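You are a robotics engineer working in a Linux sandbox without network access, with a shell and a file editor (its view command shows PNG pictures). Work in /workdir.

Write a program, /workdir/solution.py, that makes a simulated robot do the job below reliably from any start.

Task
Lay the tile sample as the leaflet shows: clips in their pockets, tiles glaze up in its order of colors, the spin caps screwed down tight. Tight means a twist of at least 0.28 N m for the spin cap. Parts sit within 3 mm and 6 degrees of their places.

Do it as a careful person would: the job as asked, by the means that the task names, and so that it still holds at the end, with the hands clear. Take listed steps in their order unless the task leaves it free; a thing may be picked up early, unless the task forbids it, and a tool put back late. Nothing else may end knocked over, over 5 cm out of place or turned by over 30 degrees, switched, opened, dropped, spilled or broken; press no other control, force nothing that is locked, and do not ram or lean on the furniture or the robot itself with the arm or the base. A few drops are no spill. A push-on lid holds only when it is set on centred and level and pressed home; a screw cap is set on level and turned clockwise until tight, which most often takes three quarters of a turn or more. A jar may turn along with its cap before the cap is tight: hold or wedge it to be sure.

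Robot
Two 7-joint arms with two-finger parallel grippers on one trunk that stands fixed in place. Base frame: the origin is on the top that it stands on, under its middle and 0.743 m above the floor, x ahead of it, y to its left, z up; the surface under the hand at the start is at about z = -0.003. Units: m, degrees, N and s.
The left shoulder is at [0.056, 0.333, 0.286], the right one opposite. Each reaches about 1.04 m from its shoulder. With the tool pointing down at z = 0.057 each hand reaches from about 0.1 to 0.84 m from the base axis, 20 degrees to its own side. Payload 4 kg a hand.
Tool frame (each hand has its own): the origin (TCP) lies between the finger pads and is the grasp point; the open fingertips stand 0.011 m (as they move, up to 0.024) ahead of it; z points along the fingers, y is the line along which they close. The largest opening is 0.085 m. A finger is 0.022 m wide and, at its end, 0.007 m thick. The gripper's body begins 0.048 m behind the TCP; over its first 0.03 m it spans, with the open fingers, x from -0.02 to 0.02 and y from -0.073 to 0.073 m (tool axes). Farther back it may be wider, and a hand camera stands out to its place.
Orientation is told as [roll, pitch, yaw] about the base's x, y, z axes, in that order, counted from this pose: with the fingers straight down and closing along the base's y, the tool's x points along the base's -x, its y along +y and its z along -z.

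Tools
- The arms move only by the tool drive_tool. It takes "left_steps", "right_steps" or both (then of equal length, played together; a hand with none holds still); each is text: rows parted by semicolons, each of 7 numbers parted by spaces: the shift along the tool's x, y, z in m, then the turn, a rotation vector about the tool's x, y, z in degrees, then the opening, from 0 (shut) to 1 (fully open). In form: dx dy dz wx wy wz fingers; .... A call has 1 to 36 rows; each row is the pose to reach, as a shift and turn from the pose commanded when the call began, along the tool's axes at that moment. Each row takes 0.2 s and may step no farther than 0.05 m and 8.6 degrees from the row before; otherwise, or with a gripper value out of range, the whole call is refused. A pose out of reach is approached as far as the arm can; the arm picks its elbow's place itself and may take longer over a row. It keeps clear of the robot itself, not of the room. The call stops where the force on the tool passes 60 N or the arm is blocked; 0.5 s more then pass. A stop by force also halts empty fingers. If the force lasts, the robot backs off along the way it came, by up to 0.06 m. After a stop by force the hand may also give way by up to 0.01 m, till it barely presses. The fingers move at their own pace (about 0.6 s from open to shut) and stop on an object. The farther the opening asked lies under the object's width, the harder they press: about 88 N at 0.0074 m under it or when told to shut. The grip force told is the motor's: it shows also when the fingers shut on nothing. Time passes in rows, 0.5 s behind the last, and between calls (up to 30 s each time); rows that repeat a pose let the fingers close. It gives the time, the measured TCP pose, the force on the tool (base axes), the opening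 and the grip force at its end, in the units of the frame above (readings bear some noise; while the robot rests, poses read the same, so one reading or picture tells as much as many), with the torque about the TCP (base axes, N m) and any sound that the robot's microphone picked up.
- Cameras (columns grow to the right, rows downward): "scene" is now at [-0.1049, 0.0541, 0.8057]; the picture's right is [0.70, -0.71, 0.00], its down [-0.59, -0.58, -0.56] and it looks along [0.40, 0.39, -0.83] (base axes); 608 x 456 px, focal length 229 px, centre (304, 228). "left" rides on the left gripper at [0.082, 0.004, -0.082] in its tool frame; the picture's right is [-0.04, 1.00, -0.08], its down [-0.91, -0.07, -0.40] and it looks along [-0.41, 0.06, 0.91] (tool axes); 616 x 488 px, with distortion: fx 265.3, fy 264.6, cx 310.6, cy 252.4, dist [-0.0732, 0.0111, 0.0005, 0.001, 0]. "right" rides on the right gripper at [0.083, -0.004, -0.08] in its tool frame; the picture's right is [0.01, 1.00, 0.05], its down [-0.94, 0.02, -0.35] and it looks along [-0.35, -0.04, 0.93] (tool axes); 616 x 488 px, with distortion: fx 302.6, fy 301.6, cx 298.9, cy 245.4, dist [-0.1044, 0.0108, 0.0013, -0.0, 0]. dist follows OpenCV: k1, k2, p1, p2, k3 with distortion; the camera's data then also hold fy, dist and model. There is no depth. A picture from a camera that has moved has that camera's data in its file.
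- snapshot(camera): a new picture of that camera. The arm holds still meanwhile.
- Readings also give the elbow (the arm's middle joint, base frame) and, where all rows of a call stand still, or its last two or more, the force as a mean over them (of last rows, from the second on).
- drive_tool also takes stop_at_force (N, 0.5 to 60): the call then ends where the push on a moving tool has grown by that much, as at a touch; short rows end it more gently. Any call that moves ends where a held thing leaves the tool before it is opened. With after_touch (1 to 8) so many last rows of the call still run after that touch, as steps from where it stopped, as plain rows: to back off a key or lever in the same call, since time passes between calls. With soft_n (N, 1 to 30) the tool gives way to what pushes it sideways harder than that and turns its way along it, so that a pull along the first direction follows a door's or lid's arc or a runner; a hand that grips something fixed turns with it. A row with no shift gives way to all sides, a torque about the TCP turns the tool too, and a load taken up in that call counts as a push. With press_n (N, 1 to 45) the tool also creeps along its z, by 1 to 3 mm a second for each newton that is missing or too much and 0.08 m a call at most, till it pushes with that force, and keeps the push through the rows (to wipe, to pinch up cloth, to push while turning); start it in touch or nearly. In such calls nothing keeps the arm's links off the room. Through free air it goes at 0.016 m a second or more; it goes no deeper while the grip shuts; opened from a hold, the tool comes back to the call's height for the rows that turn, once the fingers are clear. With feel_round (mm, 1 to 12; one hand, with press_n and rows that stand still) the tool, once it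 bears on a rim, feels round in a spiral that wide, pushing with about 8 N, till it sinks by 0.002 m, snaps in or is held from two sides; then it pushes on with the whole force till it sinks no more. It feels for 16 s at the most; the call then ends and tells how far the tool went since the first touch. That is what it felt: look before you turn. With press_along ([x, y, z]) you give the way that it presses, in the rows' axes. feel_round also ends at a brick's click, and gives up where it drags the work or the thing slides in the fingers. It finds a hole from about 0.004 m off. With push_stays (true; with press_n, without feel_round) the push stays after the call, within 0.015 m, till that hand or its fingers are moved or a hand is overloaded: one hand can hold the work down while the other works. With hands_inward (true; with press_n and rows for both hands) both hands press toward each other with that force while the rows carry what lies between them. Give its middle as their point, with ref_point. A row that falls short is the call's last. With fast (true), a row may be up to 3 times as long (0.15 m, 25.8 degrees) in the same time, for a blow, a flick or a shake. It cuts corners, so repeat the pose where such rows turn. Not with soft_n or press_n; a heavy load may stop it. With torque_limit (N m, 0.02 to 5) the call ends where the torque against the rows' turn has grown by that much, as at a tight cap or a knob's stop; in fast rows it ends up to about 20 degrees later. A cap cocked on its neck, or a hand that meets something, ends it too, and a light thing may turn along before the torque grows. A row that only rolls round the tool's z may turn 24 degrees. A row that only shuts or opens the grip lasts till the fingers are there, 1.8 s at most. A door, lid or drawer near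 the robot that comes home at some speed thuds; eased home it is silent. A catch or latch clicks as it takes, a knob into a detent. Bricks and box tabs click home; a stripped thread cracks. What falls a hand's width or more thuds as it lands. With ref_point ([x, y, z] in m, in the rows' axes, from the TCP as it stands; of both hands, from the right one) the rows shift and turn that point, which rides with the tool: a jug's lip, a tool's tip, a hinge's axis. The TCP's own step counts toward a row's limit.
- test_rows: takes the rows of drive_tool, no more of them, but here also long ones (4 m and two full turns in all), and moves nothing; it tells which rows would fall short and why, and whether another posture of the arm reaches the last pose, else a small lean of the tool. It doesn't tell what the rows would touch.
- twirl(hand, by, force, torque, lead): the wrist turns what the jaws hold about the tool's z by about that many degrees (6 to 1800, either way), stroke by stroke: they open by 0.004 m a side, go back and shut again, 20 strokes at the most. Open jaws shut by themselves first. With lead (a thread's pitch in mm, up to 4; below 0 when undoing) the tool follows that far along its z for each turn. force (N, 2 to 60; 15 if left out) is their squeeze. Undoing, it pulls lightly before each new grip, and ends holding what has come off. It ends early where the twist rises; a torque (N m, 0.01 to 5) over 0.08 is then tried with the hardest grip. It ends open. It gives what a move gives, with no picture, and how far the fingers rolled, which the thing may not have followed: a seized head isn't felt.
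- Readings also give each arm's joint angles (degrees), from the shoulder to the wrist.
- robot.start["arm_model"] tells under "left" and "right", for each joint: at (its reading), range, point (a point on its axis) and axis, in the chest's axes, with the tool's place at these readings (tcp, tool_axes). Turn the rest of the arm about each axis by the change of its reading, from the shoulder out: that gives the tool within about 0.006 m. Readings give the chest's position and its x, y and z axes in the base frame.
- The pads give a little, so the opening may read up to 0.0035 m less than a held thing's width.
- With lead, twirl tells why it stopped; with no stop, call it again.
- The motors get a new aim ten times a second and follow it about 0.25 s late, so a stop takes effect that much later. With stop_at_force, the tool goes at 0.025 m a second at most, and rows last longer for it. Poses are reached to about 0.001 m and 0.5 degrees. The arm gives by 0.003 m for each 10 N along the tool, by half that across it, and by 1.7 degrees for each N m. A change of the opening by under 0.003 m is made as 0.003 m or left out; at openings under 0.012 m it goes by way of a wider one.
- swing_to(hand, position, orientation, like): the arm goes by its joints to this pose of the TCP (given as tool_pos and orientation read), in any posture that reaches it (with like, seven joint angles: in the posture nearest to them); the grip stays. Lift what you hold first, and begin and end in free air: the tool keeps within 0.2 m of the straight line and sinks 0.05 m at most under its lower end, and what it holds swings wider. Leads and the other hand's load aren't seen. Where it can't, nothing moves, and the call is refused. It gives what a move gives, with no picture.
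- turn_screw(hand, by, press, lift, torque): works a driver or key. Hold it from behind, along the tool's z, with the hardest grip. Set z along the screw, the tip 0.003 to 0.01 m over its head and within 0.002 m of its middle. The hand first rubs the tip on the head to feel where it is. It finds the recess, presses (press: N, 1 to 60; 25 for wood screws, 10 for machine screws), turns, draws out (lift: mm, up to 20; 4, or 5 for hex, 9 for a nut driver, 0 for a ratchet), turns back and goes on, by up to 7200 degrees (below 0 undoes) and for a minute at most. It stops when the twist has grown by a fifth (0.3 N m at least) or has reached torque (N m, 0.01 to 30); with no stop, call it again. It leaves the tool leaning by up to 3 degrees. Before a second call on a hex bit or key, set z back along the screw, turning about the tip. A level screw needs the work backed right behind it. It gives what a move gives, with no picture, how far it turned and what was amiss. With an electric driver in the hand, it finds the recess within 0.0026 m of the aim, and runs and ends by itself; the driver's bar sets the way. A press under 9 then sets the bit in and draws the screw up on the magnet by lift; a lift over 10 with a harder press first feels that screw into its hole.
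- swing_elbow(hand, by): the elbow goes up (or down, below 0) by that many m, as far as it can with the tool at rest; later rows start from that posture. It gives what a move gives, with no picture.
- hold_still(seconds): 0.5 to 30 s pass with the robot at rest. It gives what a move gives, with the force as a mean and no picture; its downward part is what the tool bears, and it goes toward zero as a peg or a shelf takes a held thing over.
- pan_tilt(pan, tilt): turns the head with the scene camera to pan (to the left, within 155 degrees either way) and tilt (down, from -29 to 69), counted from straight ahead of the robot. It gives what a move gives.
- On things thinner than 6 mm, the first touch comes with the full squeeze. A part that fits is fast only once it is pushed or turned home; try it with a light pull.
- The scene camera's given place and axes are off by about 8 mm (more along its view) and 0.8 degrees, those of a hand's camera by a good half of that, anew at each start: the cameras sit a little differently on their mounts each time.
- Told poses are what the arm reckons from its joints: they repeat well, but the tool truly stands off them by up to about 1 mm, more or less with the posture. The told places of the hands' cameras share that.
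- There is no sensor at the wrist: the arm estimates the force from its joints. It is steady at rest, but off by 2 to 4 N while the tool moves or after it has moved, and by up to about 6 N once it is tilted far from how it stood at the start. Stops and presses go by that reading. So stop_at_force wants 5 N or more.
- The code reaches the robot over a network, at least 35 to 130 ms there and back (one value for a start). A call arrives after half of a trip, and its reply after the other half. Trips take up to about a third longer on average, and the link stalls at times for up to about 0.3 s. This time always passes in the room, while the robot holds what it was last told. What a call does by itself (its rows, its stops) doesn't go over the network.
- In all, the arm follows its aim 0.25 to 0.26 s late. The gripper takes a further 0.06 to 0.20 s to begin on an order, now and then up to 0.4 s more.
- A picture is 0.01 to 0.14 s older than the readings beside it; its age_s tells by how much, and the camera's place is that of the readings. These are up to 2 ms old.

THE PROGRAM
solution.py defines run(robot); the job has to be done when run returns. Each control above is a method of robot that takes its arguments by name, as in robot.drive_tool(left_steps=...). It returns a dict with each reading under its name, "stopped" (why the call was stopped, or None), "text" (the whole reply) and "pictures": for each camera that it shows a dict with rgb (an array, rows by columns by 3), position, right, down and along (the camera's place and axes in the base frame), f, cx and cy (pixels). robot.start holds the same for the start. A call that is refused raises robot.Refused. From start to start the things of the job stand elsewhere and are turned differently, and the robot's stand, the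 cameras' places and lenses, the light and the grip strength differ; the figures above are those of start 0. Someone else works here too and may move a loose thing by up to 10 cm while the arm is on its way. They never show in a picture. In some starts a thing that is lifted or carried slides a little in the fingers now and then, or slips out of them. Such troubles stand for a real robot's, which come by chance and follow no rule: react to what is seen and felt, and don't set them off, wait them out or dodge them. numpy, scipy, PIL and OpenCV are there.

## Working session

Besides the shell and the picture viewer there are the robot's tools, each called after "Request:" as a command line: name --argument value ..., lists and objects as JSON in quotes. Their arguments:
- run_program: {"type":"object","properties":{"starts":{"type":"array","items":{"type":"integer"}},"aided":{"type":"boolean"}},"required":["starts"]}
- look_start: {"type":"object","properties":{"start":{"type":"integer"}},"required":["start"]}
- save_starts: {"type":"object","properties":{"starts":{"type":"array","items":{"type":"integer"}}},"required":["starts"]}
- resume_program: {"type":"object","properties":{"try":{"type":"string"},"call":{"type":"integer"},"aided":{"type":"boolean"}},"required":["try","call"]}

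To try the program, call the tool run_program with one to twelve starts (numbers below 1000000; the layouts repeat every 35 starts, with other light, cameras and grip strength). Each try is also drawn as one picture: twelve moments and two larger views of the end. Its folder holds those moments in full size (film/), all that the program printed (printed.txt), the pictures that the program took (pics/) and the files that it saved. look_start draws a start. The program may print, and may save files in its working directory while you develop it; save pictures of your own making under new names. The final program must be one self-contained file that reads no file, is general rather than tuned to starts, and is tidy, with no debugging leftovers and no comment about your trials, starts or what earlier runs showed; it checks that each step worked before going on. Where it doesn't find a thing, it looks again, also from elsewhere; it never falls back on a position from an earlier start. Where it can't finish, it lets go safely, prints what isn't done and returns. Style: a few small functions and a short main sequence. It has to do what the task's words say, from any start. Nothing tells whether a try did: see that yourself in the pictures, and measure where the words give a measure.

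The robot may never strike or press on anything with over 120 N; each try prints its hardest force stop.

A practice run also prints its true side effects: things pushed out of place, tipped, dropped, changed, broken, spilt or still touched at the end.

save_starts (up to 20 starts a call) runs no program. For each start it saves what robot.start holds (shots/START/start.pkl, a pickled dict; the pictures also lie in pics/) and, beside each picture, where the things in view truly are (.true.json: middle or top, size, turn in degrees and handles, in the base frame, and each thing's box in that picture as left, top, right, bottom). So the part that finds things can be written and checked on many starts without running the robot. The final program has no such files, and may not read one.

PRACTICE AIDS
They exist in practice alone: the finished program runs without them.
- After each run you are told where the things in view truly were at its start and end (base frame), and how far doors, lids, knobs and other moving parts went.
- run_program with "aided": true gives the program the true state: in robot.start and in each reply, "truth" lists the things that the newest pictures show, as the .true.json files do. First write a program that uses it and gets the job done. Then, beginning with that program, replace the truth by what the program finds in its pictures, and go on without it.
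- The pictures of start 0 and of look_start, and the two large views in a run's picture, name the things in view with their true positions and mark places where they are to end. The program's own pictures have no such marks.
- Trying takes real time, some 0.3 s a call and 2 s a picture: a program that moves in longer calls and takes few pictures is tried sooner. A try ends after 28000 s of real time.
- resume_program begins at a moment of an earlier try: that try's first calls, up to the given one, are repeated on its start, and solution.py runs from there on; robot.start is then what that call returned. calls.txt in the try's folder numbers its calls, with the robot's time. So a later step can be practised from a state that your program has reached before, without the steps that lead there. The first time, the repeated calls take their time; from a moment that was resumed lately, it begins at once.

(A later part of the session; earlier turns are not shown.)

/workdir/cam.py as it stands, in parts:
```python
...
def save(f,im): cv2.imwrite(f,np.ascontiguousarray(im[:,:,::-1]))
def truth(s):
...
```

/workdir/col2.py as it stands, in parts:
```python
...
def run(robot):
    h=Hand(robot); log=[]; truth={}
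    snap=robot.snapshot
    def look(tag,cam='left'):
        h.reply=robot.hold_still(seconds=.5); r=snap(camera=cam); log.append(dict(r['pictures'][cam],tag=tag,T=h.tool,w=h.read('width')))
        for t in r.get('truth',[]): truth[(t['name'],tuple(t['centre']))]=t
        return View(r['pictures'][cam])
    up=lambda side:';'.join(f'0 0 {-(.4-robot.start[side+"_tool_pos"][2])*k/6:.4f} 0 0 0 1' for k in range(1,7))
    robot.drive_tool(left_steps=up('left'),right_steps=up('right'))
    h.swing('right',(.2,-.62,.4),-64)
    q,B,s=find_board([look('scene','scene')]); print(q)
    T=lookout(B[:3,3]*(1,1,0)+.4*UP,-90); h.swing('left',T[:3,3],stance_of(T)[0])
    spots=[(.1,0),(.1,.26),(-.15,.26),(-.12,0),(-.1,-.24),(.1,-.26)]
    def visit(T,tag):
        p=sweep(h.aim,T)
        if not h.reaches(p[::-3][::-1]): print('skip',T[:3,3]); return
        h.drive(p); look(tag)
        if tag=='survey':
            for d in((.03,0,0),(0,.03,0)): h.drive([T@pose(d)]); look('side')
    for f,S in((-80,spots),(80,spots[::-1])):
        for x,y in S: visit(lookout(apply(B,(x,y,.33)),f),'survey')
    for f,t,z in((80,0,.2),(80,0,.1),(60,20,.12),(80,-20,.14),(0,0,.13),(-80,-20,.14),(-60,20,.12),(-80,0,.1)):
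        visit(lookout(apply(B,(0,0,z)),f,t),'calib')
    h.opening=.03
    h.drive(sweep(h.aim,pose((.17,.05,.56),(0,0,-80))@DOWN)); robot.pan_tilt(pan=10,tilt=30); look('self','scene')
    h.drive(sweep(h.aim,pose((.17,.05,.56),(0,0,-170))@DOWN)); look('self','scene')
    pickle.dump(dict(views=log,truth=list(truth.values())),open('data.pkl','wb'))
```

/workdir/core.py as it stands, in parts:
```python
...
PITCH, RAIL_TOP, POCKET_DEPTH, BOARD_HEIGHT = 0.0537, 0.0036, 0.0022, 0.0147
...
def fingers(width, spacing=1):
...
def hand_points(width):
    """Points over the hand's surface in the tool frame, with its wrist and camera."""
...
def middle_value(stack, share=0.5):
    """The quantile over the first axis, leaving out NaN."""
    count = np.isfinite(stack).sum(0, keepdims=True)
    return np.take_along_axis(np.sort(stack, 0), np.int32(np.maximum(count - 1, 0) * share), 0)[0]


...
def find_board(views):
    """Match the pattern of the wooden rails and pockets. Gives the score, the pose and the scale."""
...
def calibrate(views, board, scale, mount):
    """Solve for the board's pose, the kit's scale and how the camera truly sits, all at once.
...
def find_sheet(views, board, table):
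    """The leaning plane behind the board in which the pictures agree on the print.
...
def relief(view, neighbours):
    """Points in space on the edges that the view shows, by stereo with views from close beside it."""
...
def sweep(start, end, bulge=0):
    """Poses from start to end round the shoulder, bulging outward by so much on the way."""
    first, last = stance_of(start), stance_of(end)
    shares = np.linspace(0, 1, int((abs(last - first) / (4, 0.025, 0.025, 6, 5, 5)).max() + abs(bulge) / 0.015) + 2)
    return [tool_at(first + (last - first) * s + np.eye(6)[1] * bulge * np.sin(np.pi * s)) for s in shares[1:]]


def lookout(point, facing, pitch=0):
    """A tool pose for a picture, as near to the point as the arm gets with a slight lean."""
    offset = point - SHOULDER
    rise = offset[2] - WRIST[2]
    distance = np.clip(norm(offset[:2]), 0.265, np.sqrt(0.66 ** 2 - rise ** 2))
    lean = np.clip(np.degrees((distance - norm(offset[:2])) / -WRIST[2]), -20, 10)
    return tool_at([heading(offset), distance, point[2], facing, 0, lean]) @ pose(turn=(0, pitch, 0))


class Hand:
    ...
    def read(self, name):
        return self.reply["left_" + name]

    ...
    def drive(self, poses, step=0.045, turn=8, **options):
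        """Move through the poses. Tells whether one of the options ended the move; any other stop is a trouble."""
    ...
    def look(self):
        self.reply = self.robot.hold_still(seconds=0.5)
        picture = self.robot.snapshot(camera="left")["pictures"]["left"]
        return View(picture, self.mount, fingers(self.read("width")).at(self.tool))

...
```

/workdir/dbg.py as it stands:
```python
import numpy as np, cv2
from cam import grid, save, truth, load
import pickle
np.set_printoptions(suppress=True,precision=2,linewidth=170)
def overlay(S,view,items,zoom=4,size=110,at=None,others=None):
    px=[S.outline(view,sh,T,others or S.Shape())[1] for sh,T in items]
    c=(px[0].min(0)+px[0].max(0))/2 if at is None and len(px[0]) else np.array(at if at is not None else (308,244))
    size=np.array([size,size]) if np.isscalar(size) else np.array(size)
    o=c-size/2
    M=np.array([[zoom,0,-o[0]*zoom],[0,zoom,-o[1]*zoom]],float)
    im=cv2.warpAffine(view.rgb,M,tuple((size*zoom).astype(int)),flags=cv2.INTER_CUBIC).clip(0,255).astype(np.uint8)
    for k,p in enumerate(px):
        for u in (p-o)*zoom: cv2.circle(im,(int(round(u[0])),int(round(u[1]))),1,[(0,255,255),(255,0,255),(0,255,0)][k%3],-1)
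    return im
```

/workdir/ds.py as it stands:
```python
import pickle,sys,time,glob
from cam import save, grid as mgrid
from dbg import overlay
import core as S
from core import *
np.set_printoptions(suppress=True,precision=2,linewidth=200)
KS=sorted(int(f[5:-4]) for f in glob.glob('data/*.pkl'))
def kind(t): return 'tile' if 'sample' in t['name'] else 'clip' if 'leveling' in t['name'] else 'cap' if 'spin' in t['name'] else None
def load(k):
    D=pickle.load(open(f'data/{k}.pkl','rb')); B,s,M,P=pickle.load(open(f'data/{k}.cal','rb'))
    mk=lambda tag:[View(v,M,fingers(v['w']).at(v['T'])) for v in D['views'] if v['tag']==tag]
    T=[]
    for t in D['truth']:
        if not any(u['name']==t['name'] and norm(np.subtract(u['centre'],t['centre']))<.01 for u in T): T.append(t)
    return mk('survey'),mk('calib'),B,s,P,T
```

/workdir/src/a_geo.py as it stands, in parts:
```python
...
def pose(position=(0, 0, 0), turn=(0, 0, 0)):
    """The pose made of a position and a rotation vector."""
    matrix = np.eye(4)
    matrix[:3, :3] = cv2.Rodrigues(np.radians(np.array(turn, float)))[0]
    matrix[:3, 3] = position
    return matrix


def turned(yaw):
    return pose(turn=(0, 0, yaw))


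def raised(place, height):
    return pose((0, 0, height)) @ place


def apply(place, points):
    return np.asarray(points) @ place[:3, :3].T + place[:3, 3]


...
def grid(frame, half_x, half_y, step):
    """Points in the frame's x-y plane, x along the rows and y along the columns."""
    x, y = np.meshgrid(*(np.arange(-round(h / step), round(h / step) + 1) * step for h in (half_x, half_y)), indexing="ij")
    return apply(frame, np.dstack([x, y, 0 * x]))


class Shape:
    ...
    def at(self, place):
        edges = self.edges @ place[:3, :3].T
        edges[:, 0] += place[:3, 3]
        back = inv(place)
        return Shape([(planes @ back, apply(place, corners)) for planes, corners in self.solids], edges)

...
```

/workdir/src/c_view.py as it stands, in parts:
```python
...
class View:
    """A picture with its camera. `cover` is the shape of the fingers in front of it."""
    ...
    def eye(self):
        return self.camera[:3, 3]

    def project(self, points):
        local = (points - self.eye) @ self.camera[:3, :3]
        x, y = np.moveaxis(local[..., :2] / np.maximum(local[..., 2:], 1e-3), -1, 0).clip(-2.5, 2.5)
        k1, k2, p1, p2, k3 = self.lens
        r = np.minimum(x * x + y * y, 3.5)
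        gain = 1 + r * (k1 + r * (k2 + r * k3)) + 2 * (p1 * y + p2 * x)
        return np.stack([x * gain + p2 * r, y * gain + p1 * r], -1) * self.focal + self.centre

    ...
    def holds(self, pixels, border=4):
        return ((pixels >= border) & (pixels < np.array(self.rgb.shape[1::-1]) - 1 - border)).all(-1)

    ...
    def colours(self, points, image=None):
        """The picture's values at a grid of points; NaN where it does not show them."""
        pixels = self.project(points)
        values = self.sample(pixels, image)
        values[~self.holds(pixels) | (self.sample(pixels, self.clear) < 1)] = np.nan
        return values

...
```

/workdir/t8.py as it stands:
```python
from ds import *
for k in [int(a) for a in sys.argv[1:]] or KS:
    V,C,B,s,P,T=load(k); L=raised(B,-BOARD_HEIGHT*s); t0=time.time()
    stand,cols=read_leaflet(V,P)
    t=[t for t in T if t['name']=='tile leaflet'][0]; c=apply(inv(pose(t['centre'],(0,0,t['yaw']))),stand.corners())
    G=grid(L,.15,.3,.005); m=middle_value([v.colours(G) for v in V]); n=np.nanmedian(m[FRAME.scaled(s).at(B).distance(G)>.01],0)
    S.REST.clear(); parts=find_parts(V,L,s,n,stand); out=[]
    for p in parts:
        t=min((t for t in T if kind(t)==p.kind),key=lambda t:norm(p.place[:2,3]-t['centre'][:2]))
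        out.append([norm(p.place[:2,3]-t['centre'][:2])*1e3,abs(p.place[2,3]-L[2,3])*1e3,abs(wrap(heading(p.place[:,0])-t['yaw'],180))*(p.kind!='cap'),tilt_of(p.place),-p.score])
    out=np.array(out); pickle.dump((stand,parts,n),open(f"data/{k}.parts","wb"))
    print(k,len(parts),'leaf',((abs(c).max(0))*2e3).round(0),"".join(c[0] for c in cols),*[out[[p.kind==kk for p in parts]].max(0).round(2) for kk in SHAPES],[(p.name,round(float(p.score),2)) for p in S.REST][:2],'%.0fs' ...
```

View /workdir/v/a.png

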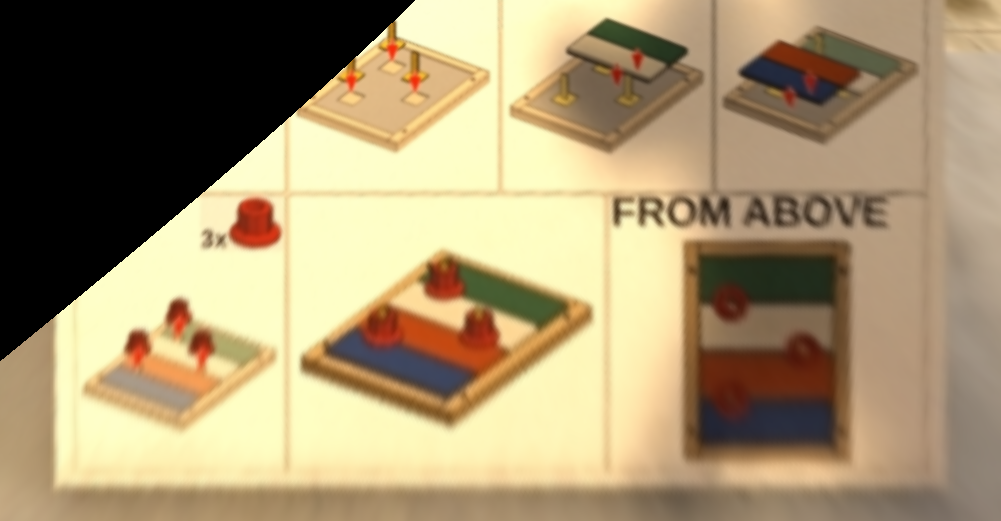

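```bash
cd /workdir && sed -i 's/np.sqrt(0.66 \*\* 2/np.sqrt(0.62 ** 2/' src/f_hand.py && python - <<'E'
s=open('col2.py').read()
i=s.index("    h.opening=.03")
s=s[:i]+'''    pickle.dump(dict(views=log,truth=list(truth.values())),open('data.pkl','wb'))
    h.opening=.03
    robot.pan_tilt(pan=10,tilt=50)
    for f in(-60,30):
        h.drive(sweep(h.aim,lookout(np.array((.2,.1,.42)),f))); look('self','scene')
    pickle.dump(dict(views=log,truth=list(truth.values())),open('data.pkl','wb'))
'''
open('col2.py','w').write(s)
E
cat src/[a-f]_*.py > core.py; cat core.py col2.py > solution.py; cat t7.py
```

```text
import pickle,sys,time,glob
from dbg import *
from cam import grid as mgrid
import core as S
from core import *
ims=[]
for k in sorted(int(f[5:-4]) for f in glob.glob('data/*.pkl')):
    D=pickle.load(open(f'data/{k}.pkl','rb')); t0=time.time()
    mk=lambda tag,M=np.eye(4):[View(v,M,fingers(v['w']).at(v['T'])) for v in D['views'] if v['tag']==tag]
    V=mk('survey'); q0,B0,s0=find_board(V); t1=time.time()
    B1,s1,M1,q1=calibrate(V,B0,s0,np.eye(4)); t2=time.time()
    B,s,M,q=calibrate(V+mk('calib',M1),B1,s1,M1)
    tl=[t for t in D['truth'] if 'sample' in t['name']]
    touch=D['views'][-1]['T'][2,3]-.024
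    t3=time.time(); P,a=find_sheet(V,B,B[2,3]-BOARD_HEIGHT*s)
    print(k,'%.2f %.2f %.2f'%(q0,q1,q),'s %.3f %.3f true %.3f'%(s1,s,tl[0]['size'][0]/.15),'z-touch %.1f %.1f'%((B1[2,3]-touch)*1e3,(B[2,3]-touch)*1e3),'table %.1f'%((B[2,3]-BOARD_HEIGHT*s-tl[0]['foot_top_z'][0])*1e3),(M[:3,3]*1e3).round(1),turn_of(M).round(1),'sheet %.2f %.1f'%(a,tilt_of(P)),'%.1f %.1f %.1f'%(t1-t0,t2-t1,time.time()-t3))
    pickle.dump((B,s,M,P),open(f'data/{k}.cal','wb'))
    ims.append(np.nan_to_num(middle_value([v.colours(grid(P@pose((-.17,0,0)),.19,.35,.0015)) for v in V])).astype(np.uint8))
save('v/a.png',mgrid(ims[8:],3))
```

Request:
run_program --starts '[54,59,67]' --aided true

```text
start 54: the program ran to its end; ended at 167 s after 164 calls; force stops 0; side effects: none; picture: runs/019_start54/film.png
truly, at the start (base frame, m): green sample tile middle [0.424, 0.39, 0.0], turned -74.0 degrees; white sample tile middle [0.332, 0.332, 0.0], turned -88.0 degrees; orange sample tile middle [0.244, 0.362, 0.0], turned 97.0 degrees; blue sample tile middle [0.1, 0.187, 0.0], turned -111.0 degrees; leveling clip middle [0.199, -0.012, 0.017], turned 115.0 degrees; leveling clip middle [0.091, -0.05, 0.017], turned -79.0 degrees; leveling clip middle [0.405, -0.155, 0.017], turned 147.0 degrees; spin cap middle [0.287, -0.102, 0.007], turned 18.0 degrees; spin cap middle [0.105, -0.148, 0.007], turned 165.0 degrees; spin cap middle [0.21, -0.076, 0.007], turned 110.0 degrees; tile leaflet middle [0.601, 0.071, 0.127], turned -84.0 degrees; gooseneck spout middle [0.466, -0.274, 0.103], turned -175.0 degrees; soap pump middle [0.367, -0.315, 0.04], turned -155.0 degrees; blue valve cartridge middle [0.306, -0.342, 0.034], turned -85.0 degrees
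truly, at the end (base frame, m): green sample tile middle [0.424, 0.39, 0.0], turned -74.0 degrees; white sample tile middle [0.332, 0.332, 0.0], turned -88.0 degrees; orange sample tile middle [0.244, 0.362, 0.0], turned 97.0 degrees; blue sample tile middle [0.1, 0.187, 0.0], turned -111.0 degrees; leveling clip middle [0.199, -0.012, 0.017], turned 115.0 degrees; leveling clip middle [0.091, -0.05, 0.017], turned -79.0 degrees; leveling clip middle [0.405, -0.155, 0.017], turned 147.0 degrees; spin cap middle [0.287, -0.102, 0.007], turned 18.0 degrees; spin cap middle [0.105, -0.148, 0.007], turned 165.0 degrees; spin cap middle [0.21, -0.076, 0.007], turned 110.0 degrees; bonnet nut middle [0.318, -0.443, 0.003], turned -77.0 degrees
0.8548483

start 59: the program ran to its end; ended at 146 s after 164 calls; force stops 0; side effects: none; picture: runs/019_start59/film.png
truly, at the start (base frame, m): green sample tile middle [0.061, 0.207, -0.001], turned -30.0 degrees; white sample tile middle [0.243, 0.214, -0.001], turned 88.0 degrees; orange sample tile middle [0.34, 0.229, -0.001], turned -91.0 degrees; blue sample tile middle [0.438, 0.212, -0.001], turned 69.0 degrees; leveling clip middle [0.411, -0.135, 0.016], turned -96.0 degrees; leveling clip middle [0.078, 0.041, 0.016], turned -42.0 degrees; leveling clip middle [0.298, -0.196, 0.016], turned -37.0 degrees; spin cap middle [0.159, -0.203, 0.007], turned 98.0 degrees; spin cap middle [0.142, -0.062, 0.007], turned -66.0 degrees; spin cap middle [0.379, -0.295, 0.007], turned 177.0 degrees; tile leaflet middle [0.584, 0.001, 0.122], turned -87.0 degrees; gooseneck spout middle [0.421, -0.387, 0.102], turned 180.0 degrees; soap pump middle [0.318, -0.419, 0.04], turned -160.0 degrees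; blue valve cartridge middle [0.256, -0.44, 0.034], turned -90.0 degrees
truly, at the end (base frame, m): green sample tile middle [0.061, 0.207, -0.001], turned -30.0 degrees; white sample tile middle [0.243, 0.214, -0.001], turned 88.0 degrees; orange sample tile middle [0.34, 0.229, -0.001], turned -91.0 degrees; blue sample tile middle [0.438, 0.212, -0.001], turned 69.0 degrees; leveling clip middle [0.411, -0.135, 0.016], turned -96.0 degrees; leveling clip middle [0.078, 0.041, 0.016], turned -42.0 degrees; leveling clip middle [0.298, -0.196, 0.016], turned -37.0 degrees; spin cap middle [0.159, -0.203, 0.007], turned 98.0 degrees; spin cap middle [0.142, -0.062, 0.007], turned -66.0 degrees; spin cap middle [0.379, -0.295, 0.007], turned 177.0 degrees; bonnet nut middle [0.27, -0.557, 0.003], turned -101.0 degrees; gooseneck spout middle [0.421, -0.387, 0.102], turned 180.0 degrees; soap pump middle [0.318, -0.419, 0.04], turned -160.0 degrees; red valve cartridge middle [0.196, -0.44, 0.034], turned -90.0 degrees; blue valve cartridge middle [0.256, -0.44, 0.034], turned -90.0 degrees
0.90031207

start 67: the program ran to its end; ended at 173 s after 164 calls; force stops 0; side effects: none; picture: runs/019_start67/film.png
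truly, at the start (base frame, m): green sample tile middle [0.26, 0.582, 0.002], turned 111.0 degrees; white sample tile middle [0.441, 0.568, 0.002], turned 92.0 degrees; orange sample tile middle [0.539, 0.549, 0.002], turned -94.0 degrees; blue sample tile middle [0.353, 0.532, 0.002], turned -101.0 degrees; leveling clip middle [0.435, 0.078, 0.019], turned 178.0 degrees; leveling clip middle [0.177, 0.259, 0.019], turned -24.0 degrees; leveling clip middle [0.204, 0.195, 0.019], turned 29.0 degrees; spin cap middle [0.385, -0.045, 0.01], turned 128.0 degrees; spin cap middle [0.44, 0.186, 0.01], turned 142.0 degrees; spin cap middle [0.236, -0.001, 0.01], turned -170.0 degrees; gooseneck spout middle [0.461, -0.093, 0.105], turned 175.0 degrees; soap pump middle [0.355, -0.116, 0.042], turned -165.0 degrees; blue valve cartridge middle [0.291, -0.131, 0.036], turned -95.0 degrees; red valve cartridge middle [0.232, -0.125, 0.036], turned -95.0 degrees; tile leaflet middle [0.629, 0.195, 0.125], turned -98.0 degrees
truly, at the end (base frame, m): green sample tile middle [0.26, 0.582, 0.002], turned 111.0 degrees; white sample tile middle [0.441, 0.568, 0.002], turned 92.0 degrees; orange sample tile middle [0.539, 0.549, 0.002], turned -94.0 degrees; blue sample tile middle [0.353, 0.532, 0.002], turned -101.0 degrees; leveling clip middle [0.435, 0.078, 0.019], turned 178.0 degrees; leveling clip middle [0.177, 0.259, 0.019], turned -24.0 degrees; leveling clip middle [0.204, 0.195, 0.019], turned 29.0 degrees; spin cap middle [0.385, -0.045, 0.01], turned 128.0 degrees; spin cap middle [0.44, 0.186, 0.01], turned 142.0 degrees; spin cap middle [0.236, -0.001, 0.01], turned -170.0 degrees; spout ring middle [0.195, -0.664, 0.008], turned -95.0 degrees; trim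 bell middle [0.285, -0.673, 0.015], turned -95.0 degrees; trim bell middle [0.374, -0.682, 0.015], turned -95.0 degrees; gooseneck spout middle [0.461, -0.093, 0.105], turned 175.0 degrees
0.8713993
```

```bash
cd /workdir && for k in 54 59 67; do cp runs/019_start$k/data.pkl data/$k.pkl; done; cat > t12.py <<'E'
from ds import *
import os
ims=[];sc=[]
for k in(54,59,67):
    D=pickle.load(open(f'data/{k}.pkl','rb'))
    mk=lambda tag,M=np.eye(4):[View(v,M,fingers(v['w']).at(v['T'])) for v in D['views'] if v['tag']==tag]
    if not os.path.exists(f'data/{k}.cal'):
        V=mk('survey'); q0,B0,s0=find_board(V)
        B1,s1,M1,q1=calibrate(V,B0,s0,np.eye(4))
        B,s,M,q=calibrate(V+mk('calib',M1),B1,s1,M1)
        P,a=find_sheet(V,B,B[2,3]-BOARD_HEIGHT*s); print(q0,q1,q,a)
        pickle.dump((B,s,M,P),open(f'data/{k}.cal','wb'))
    V,C,B,s,P,T=load(k); L=raised(B,-BOARD_HEIGHT*s); N=mk('side',V[0].camera*0+inv(V[0].told)@V[0].camera)
    t0=time.time(); pts=np.vstack([relief(v,N[2*i:2*i+2]) for i,v in enumerate(V)]); print(len(pts),time.time()-t0)
    pts=pts[pts[:,2]>L[2,3]+.03]; pts=pts[pts[:,2].argsort()]
    im=np.nan_to_num(middle_value([v.colours(grid(L@turned(180),.5,.56,.002)) for v in V])).astype(np.uint8)
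    for x,y,z in apply(inv(L),pts): cv2.circle(im,(int((.56-y)/.002),int((.5-x)/.002)),0,cv2.applyColorMap(np.uint8([[255-min(255,z*850)]]),cv2.COLORMAP_JET)[0,0].tolist(),-1)
    for t in T:
        if 'goose' in t['name']:
            c=apply(inv(L)@pose(t['centre'],(0,0,t['yaw'])),np.array([(1,1,0),(-1,1,0),(-1,-1,0),(1,-1,0)])*t['size']/2)
            cv2.polylines(im,[np.int32(np.c_[.56-c[:,1],.5-c[:,0]]/.002)],True,(255,255,255))
    ims.append(im)
    if k==54:
      for d in D['views']:
        if d['tag']=='self':
            v=View(d); im=cv2.resize(v.rgb.astype(np.uint8),None,fx=2,fy=2)
            for u in v.project(apply(d['T'],hand_points(.03))): cv2.circle(im,tuple(np.int32(u*2+1)),0,(255,0,0))
            sc.append(im[:800,200:1000])
save('v/a.png',mgrid(ims,3)); save('v/b.png',mgrid(sc,2))
E
python t12.py; python t8.py 54 59 67
```

```text
0.85049456 1.0 1.0 0.9070072747867068
114071 14.572415351867676
0.8732947 1.0 1.0 0.9826147737227908
129625 14.171283483505249
0.9042146 1.0 0.9996712689020382 0.8643373876040135
97493 15.544089317321777
54 10 leaf [419. 199. 270.] gwob [ 1.14  0.1   0.96  0.   -0.86] [ 0.94  0.23  0.25  0.   -0.98] [ 1.04  0.06  0.    0.   -0.95] [('white tile', 0.66), ('white tile', 0.66)] 27s
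59 10 leaf [407. 195. 261.] gwob [ 1.87  0.12  0.59  0.   -0.94] [ 1.36  0.23  0.62  0.   -0.98] [ 0.73  0.09  0.    0.   -0.9 ] [] 24s
67 10 leaf [418. 197. 263.] gwob [ 1.15  0.18  0.26  0.   -0.86] [ 0.94  0.19  0.39  0.   -1.  ] [ 1.41  0.06  0.    0.   -0.9 ] [] 20s
```

View /workdir/v/a.png

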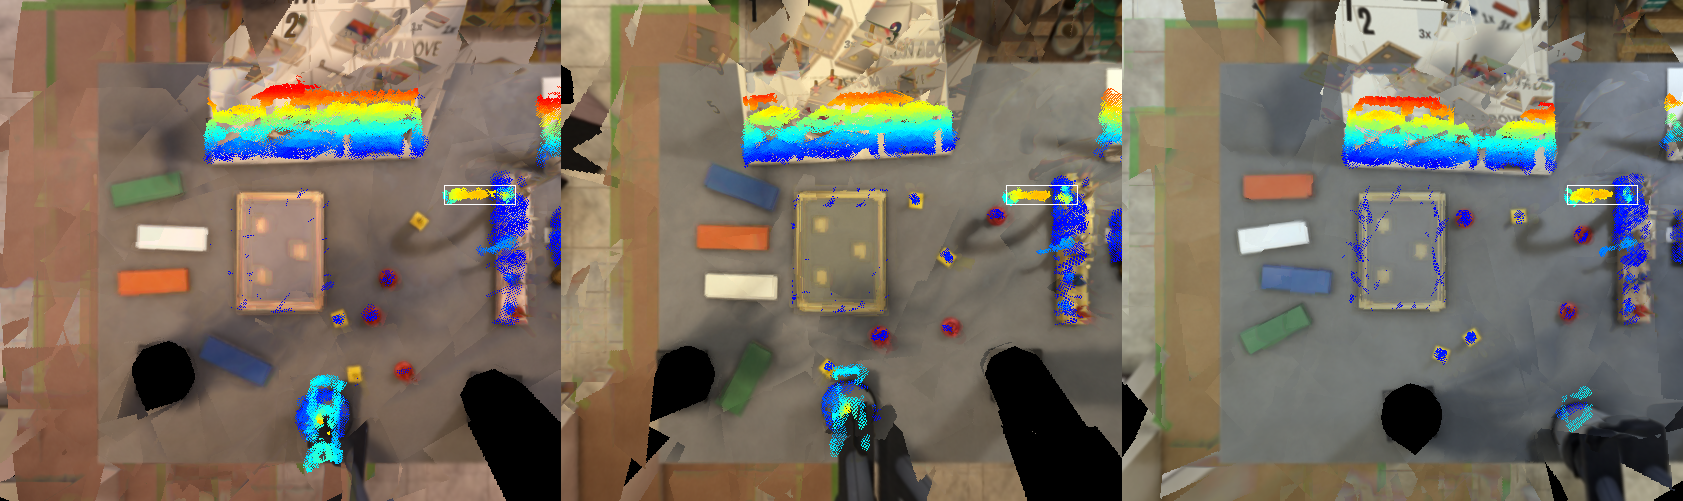

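View /workdir/v/b.png

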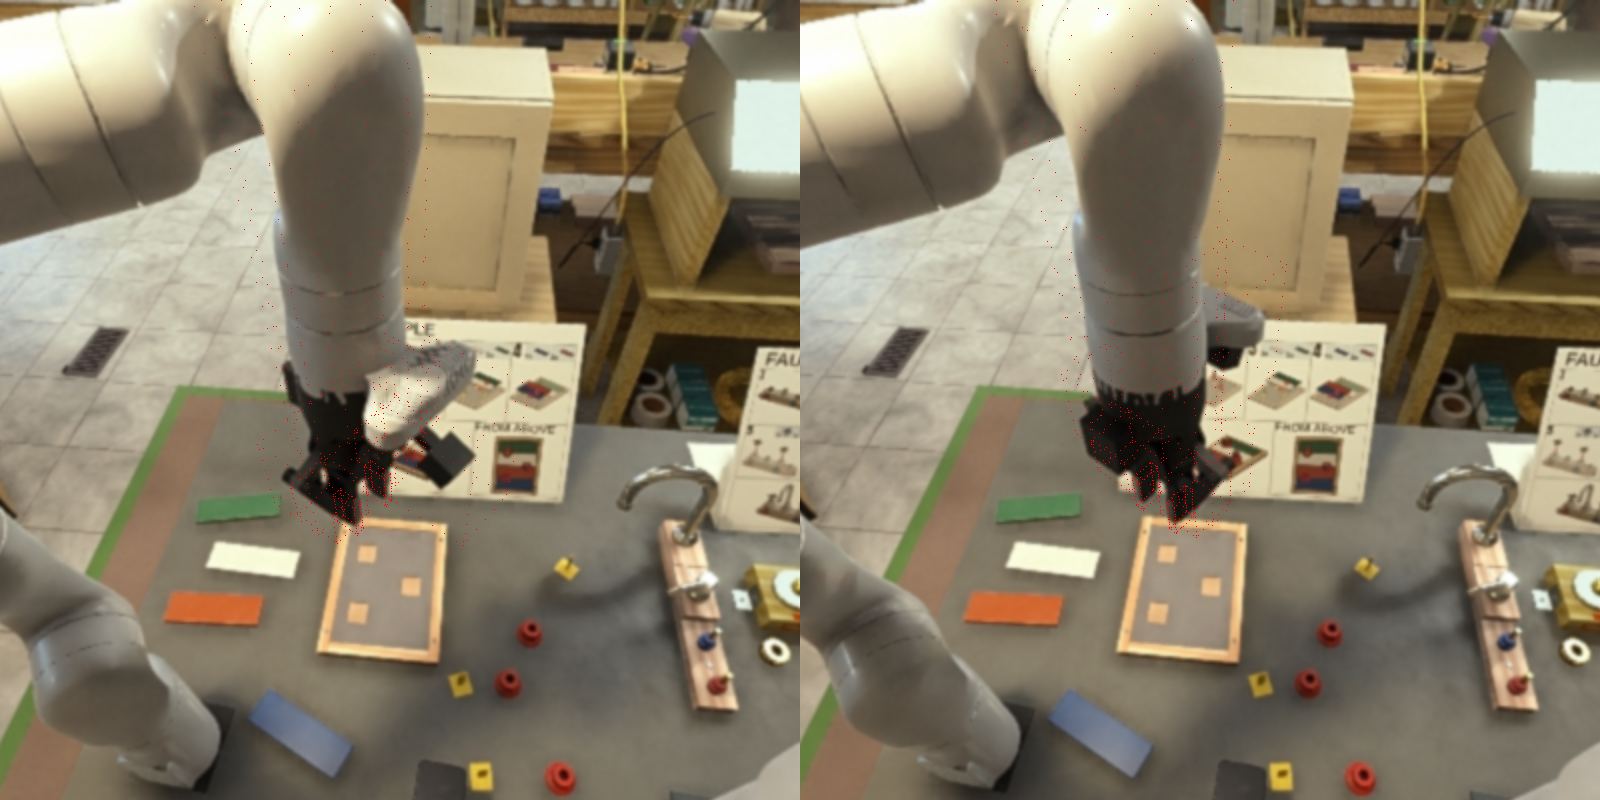

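```bash
cd /workdir && cat > t13.py <<'E'
from ds import *
D=pickle.load(open(f'data/54.pkl','rb')); ims=[]
for d in D['views']:
    if d['tag']=='self':
        v=View(d); 
        F=d['T']@pose((0.02,0,-.11))@np.array([[0,1,0,0],[0,0,1,0],[1,0,0,0],[0,0,0,1.]])
        im=np.nan_to_num(v.colours(grid(F,.15,.12,.0006))).astype(np.uint8).copy()
        for z in np.arange(-.24,.04,.04): cv2.line(im,(0,int((z+.26)/.0006)),(400,int((z+.26)/.0006)),(255,0,0)); cv2.putText(im,'%.2f'%z,(0,int((z+.26)/.0006)),0,.4,(255,255,0))
        for x in np.arange(-.08,.14,.04): cv2.line(im,(int((x+.1)/.0006),0),(int((x+.1)/.0006),500),(255,0,0)); cv2.putText(im,'%.2f'%x,(int((x+.1)/.0006),12),0,.4,(255,255,0))
        ims.append(im[:500,:400])
V,C,B,s,P,T=load(59)
c=np.array([.06,.02,.05])
W=sorted([v for v in V+C if v.holds(v.project(c),40)],key=lambda v:norm(v.eye-c))
for v in W[:8]:
    print(v.eye)
    ims.append(overlay(S,v,[],zoom=2.5,size=(160,200),at=v.project(c)))
save('v/a.png',mgrid(ims[:8],4))
E
python t13.py
```

```text
[ 0.38 -0.05  0.22]
[ 0.13 -0.03  0.42]
[0.42 0.07 0.19]
[0.4  0.06 0.29]
[0.29 0.04 0.42]
[ 0.31 -0.19  0.42]
[0.31 0.31 0.41]
[0.49 0.07 0.42]
```

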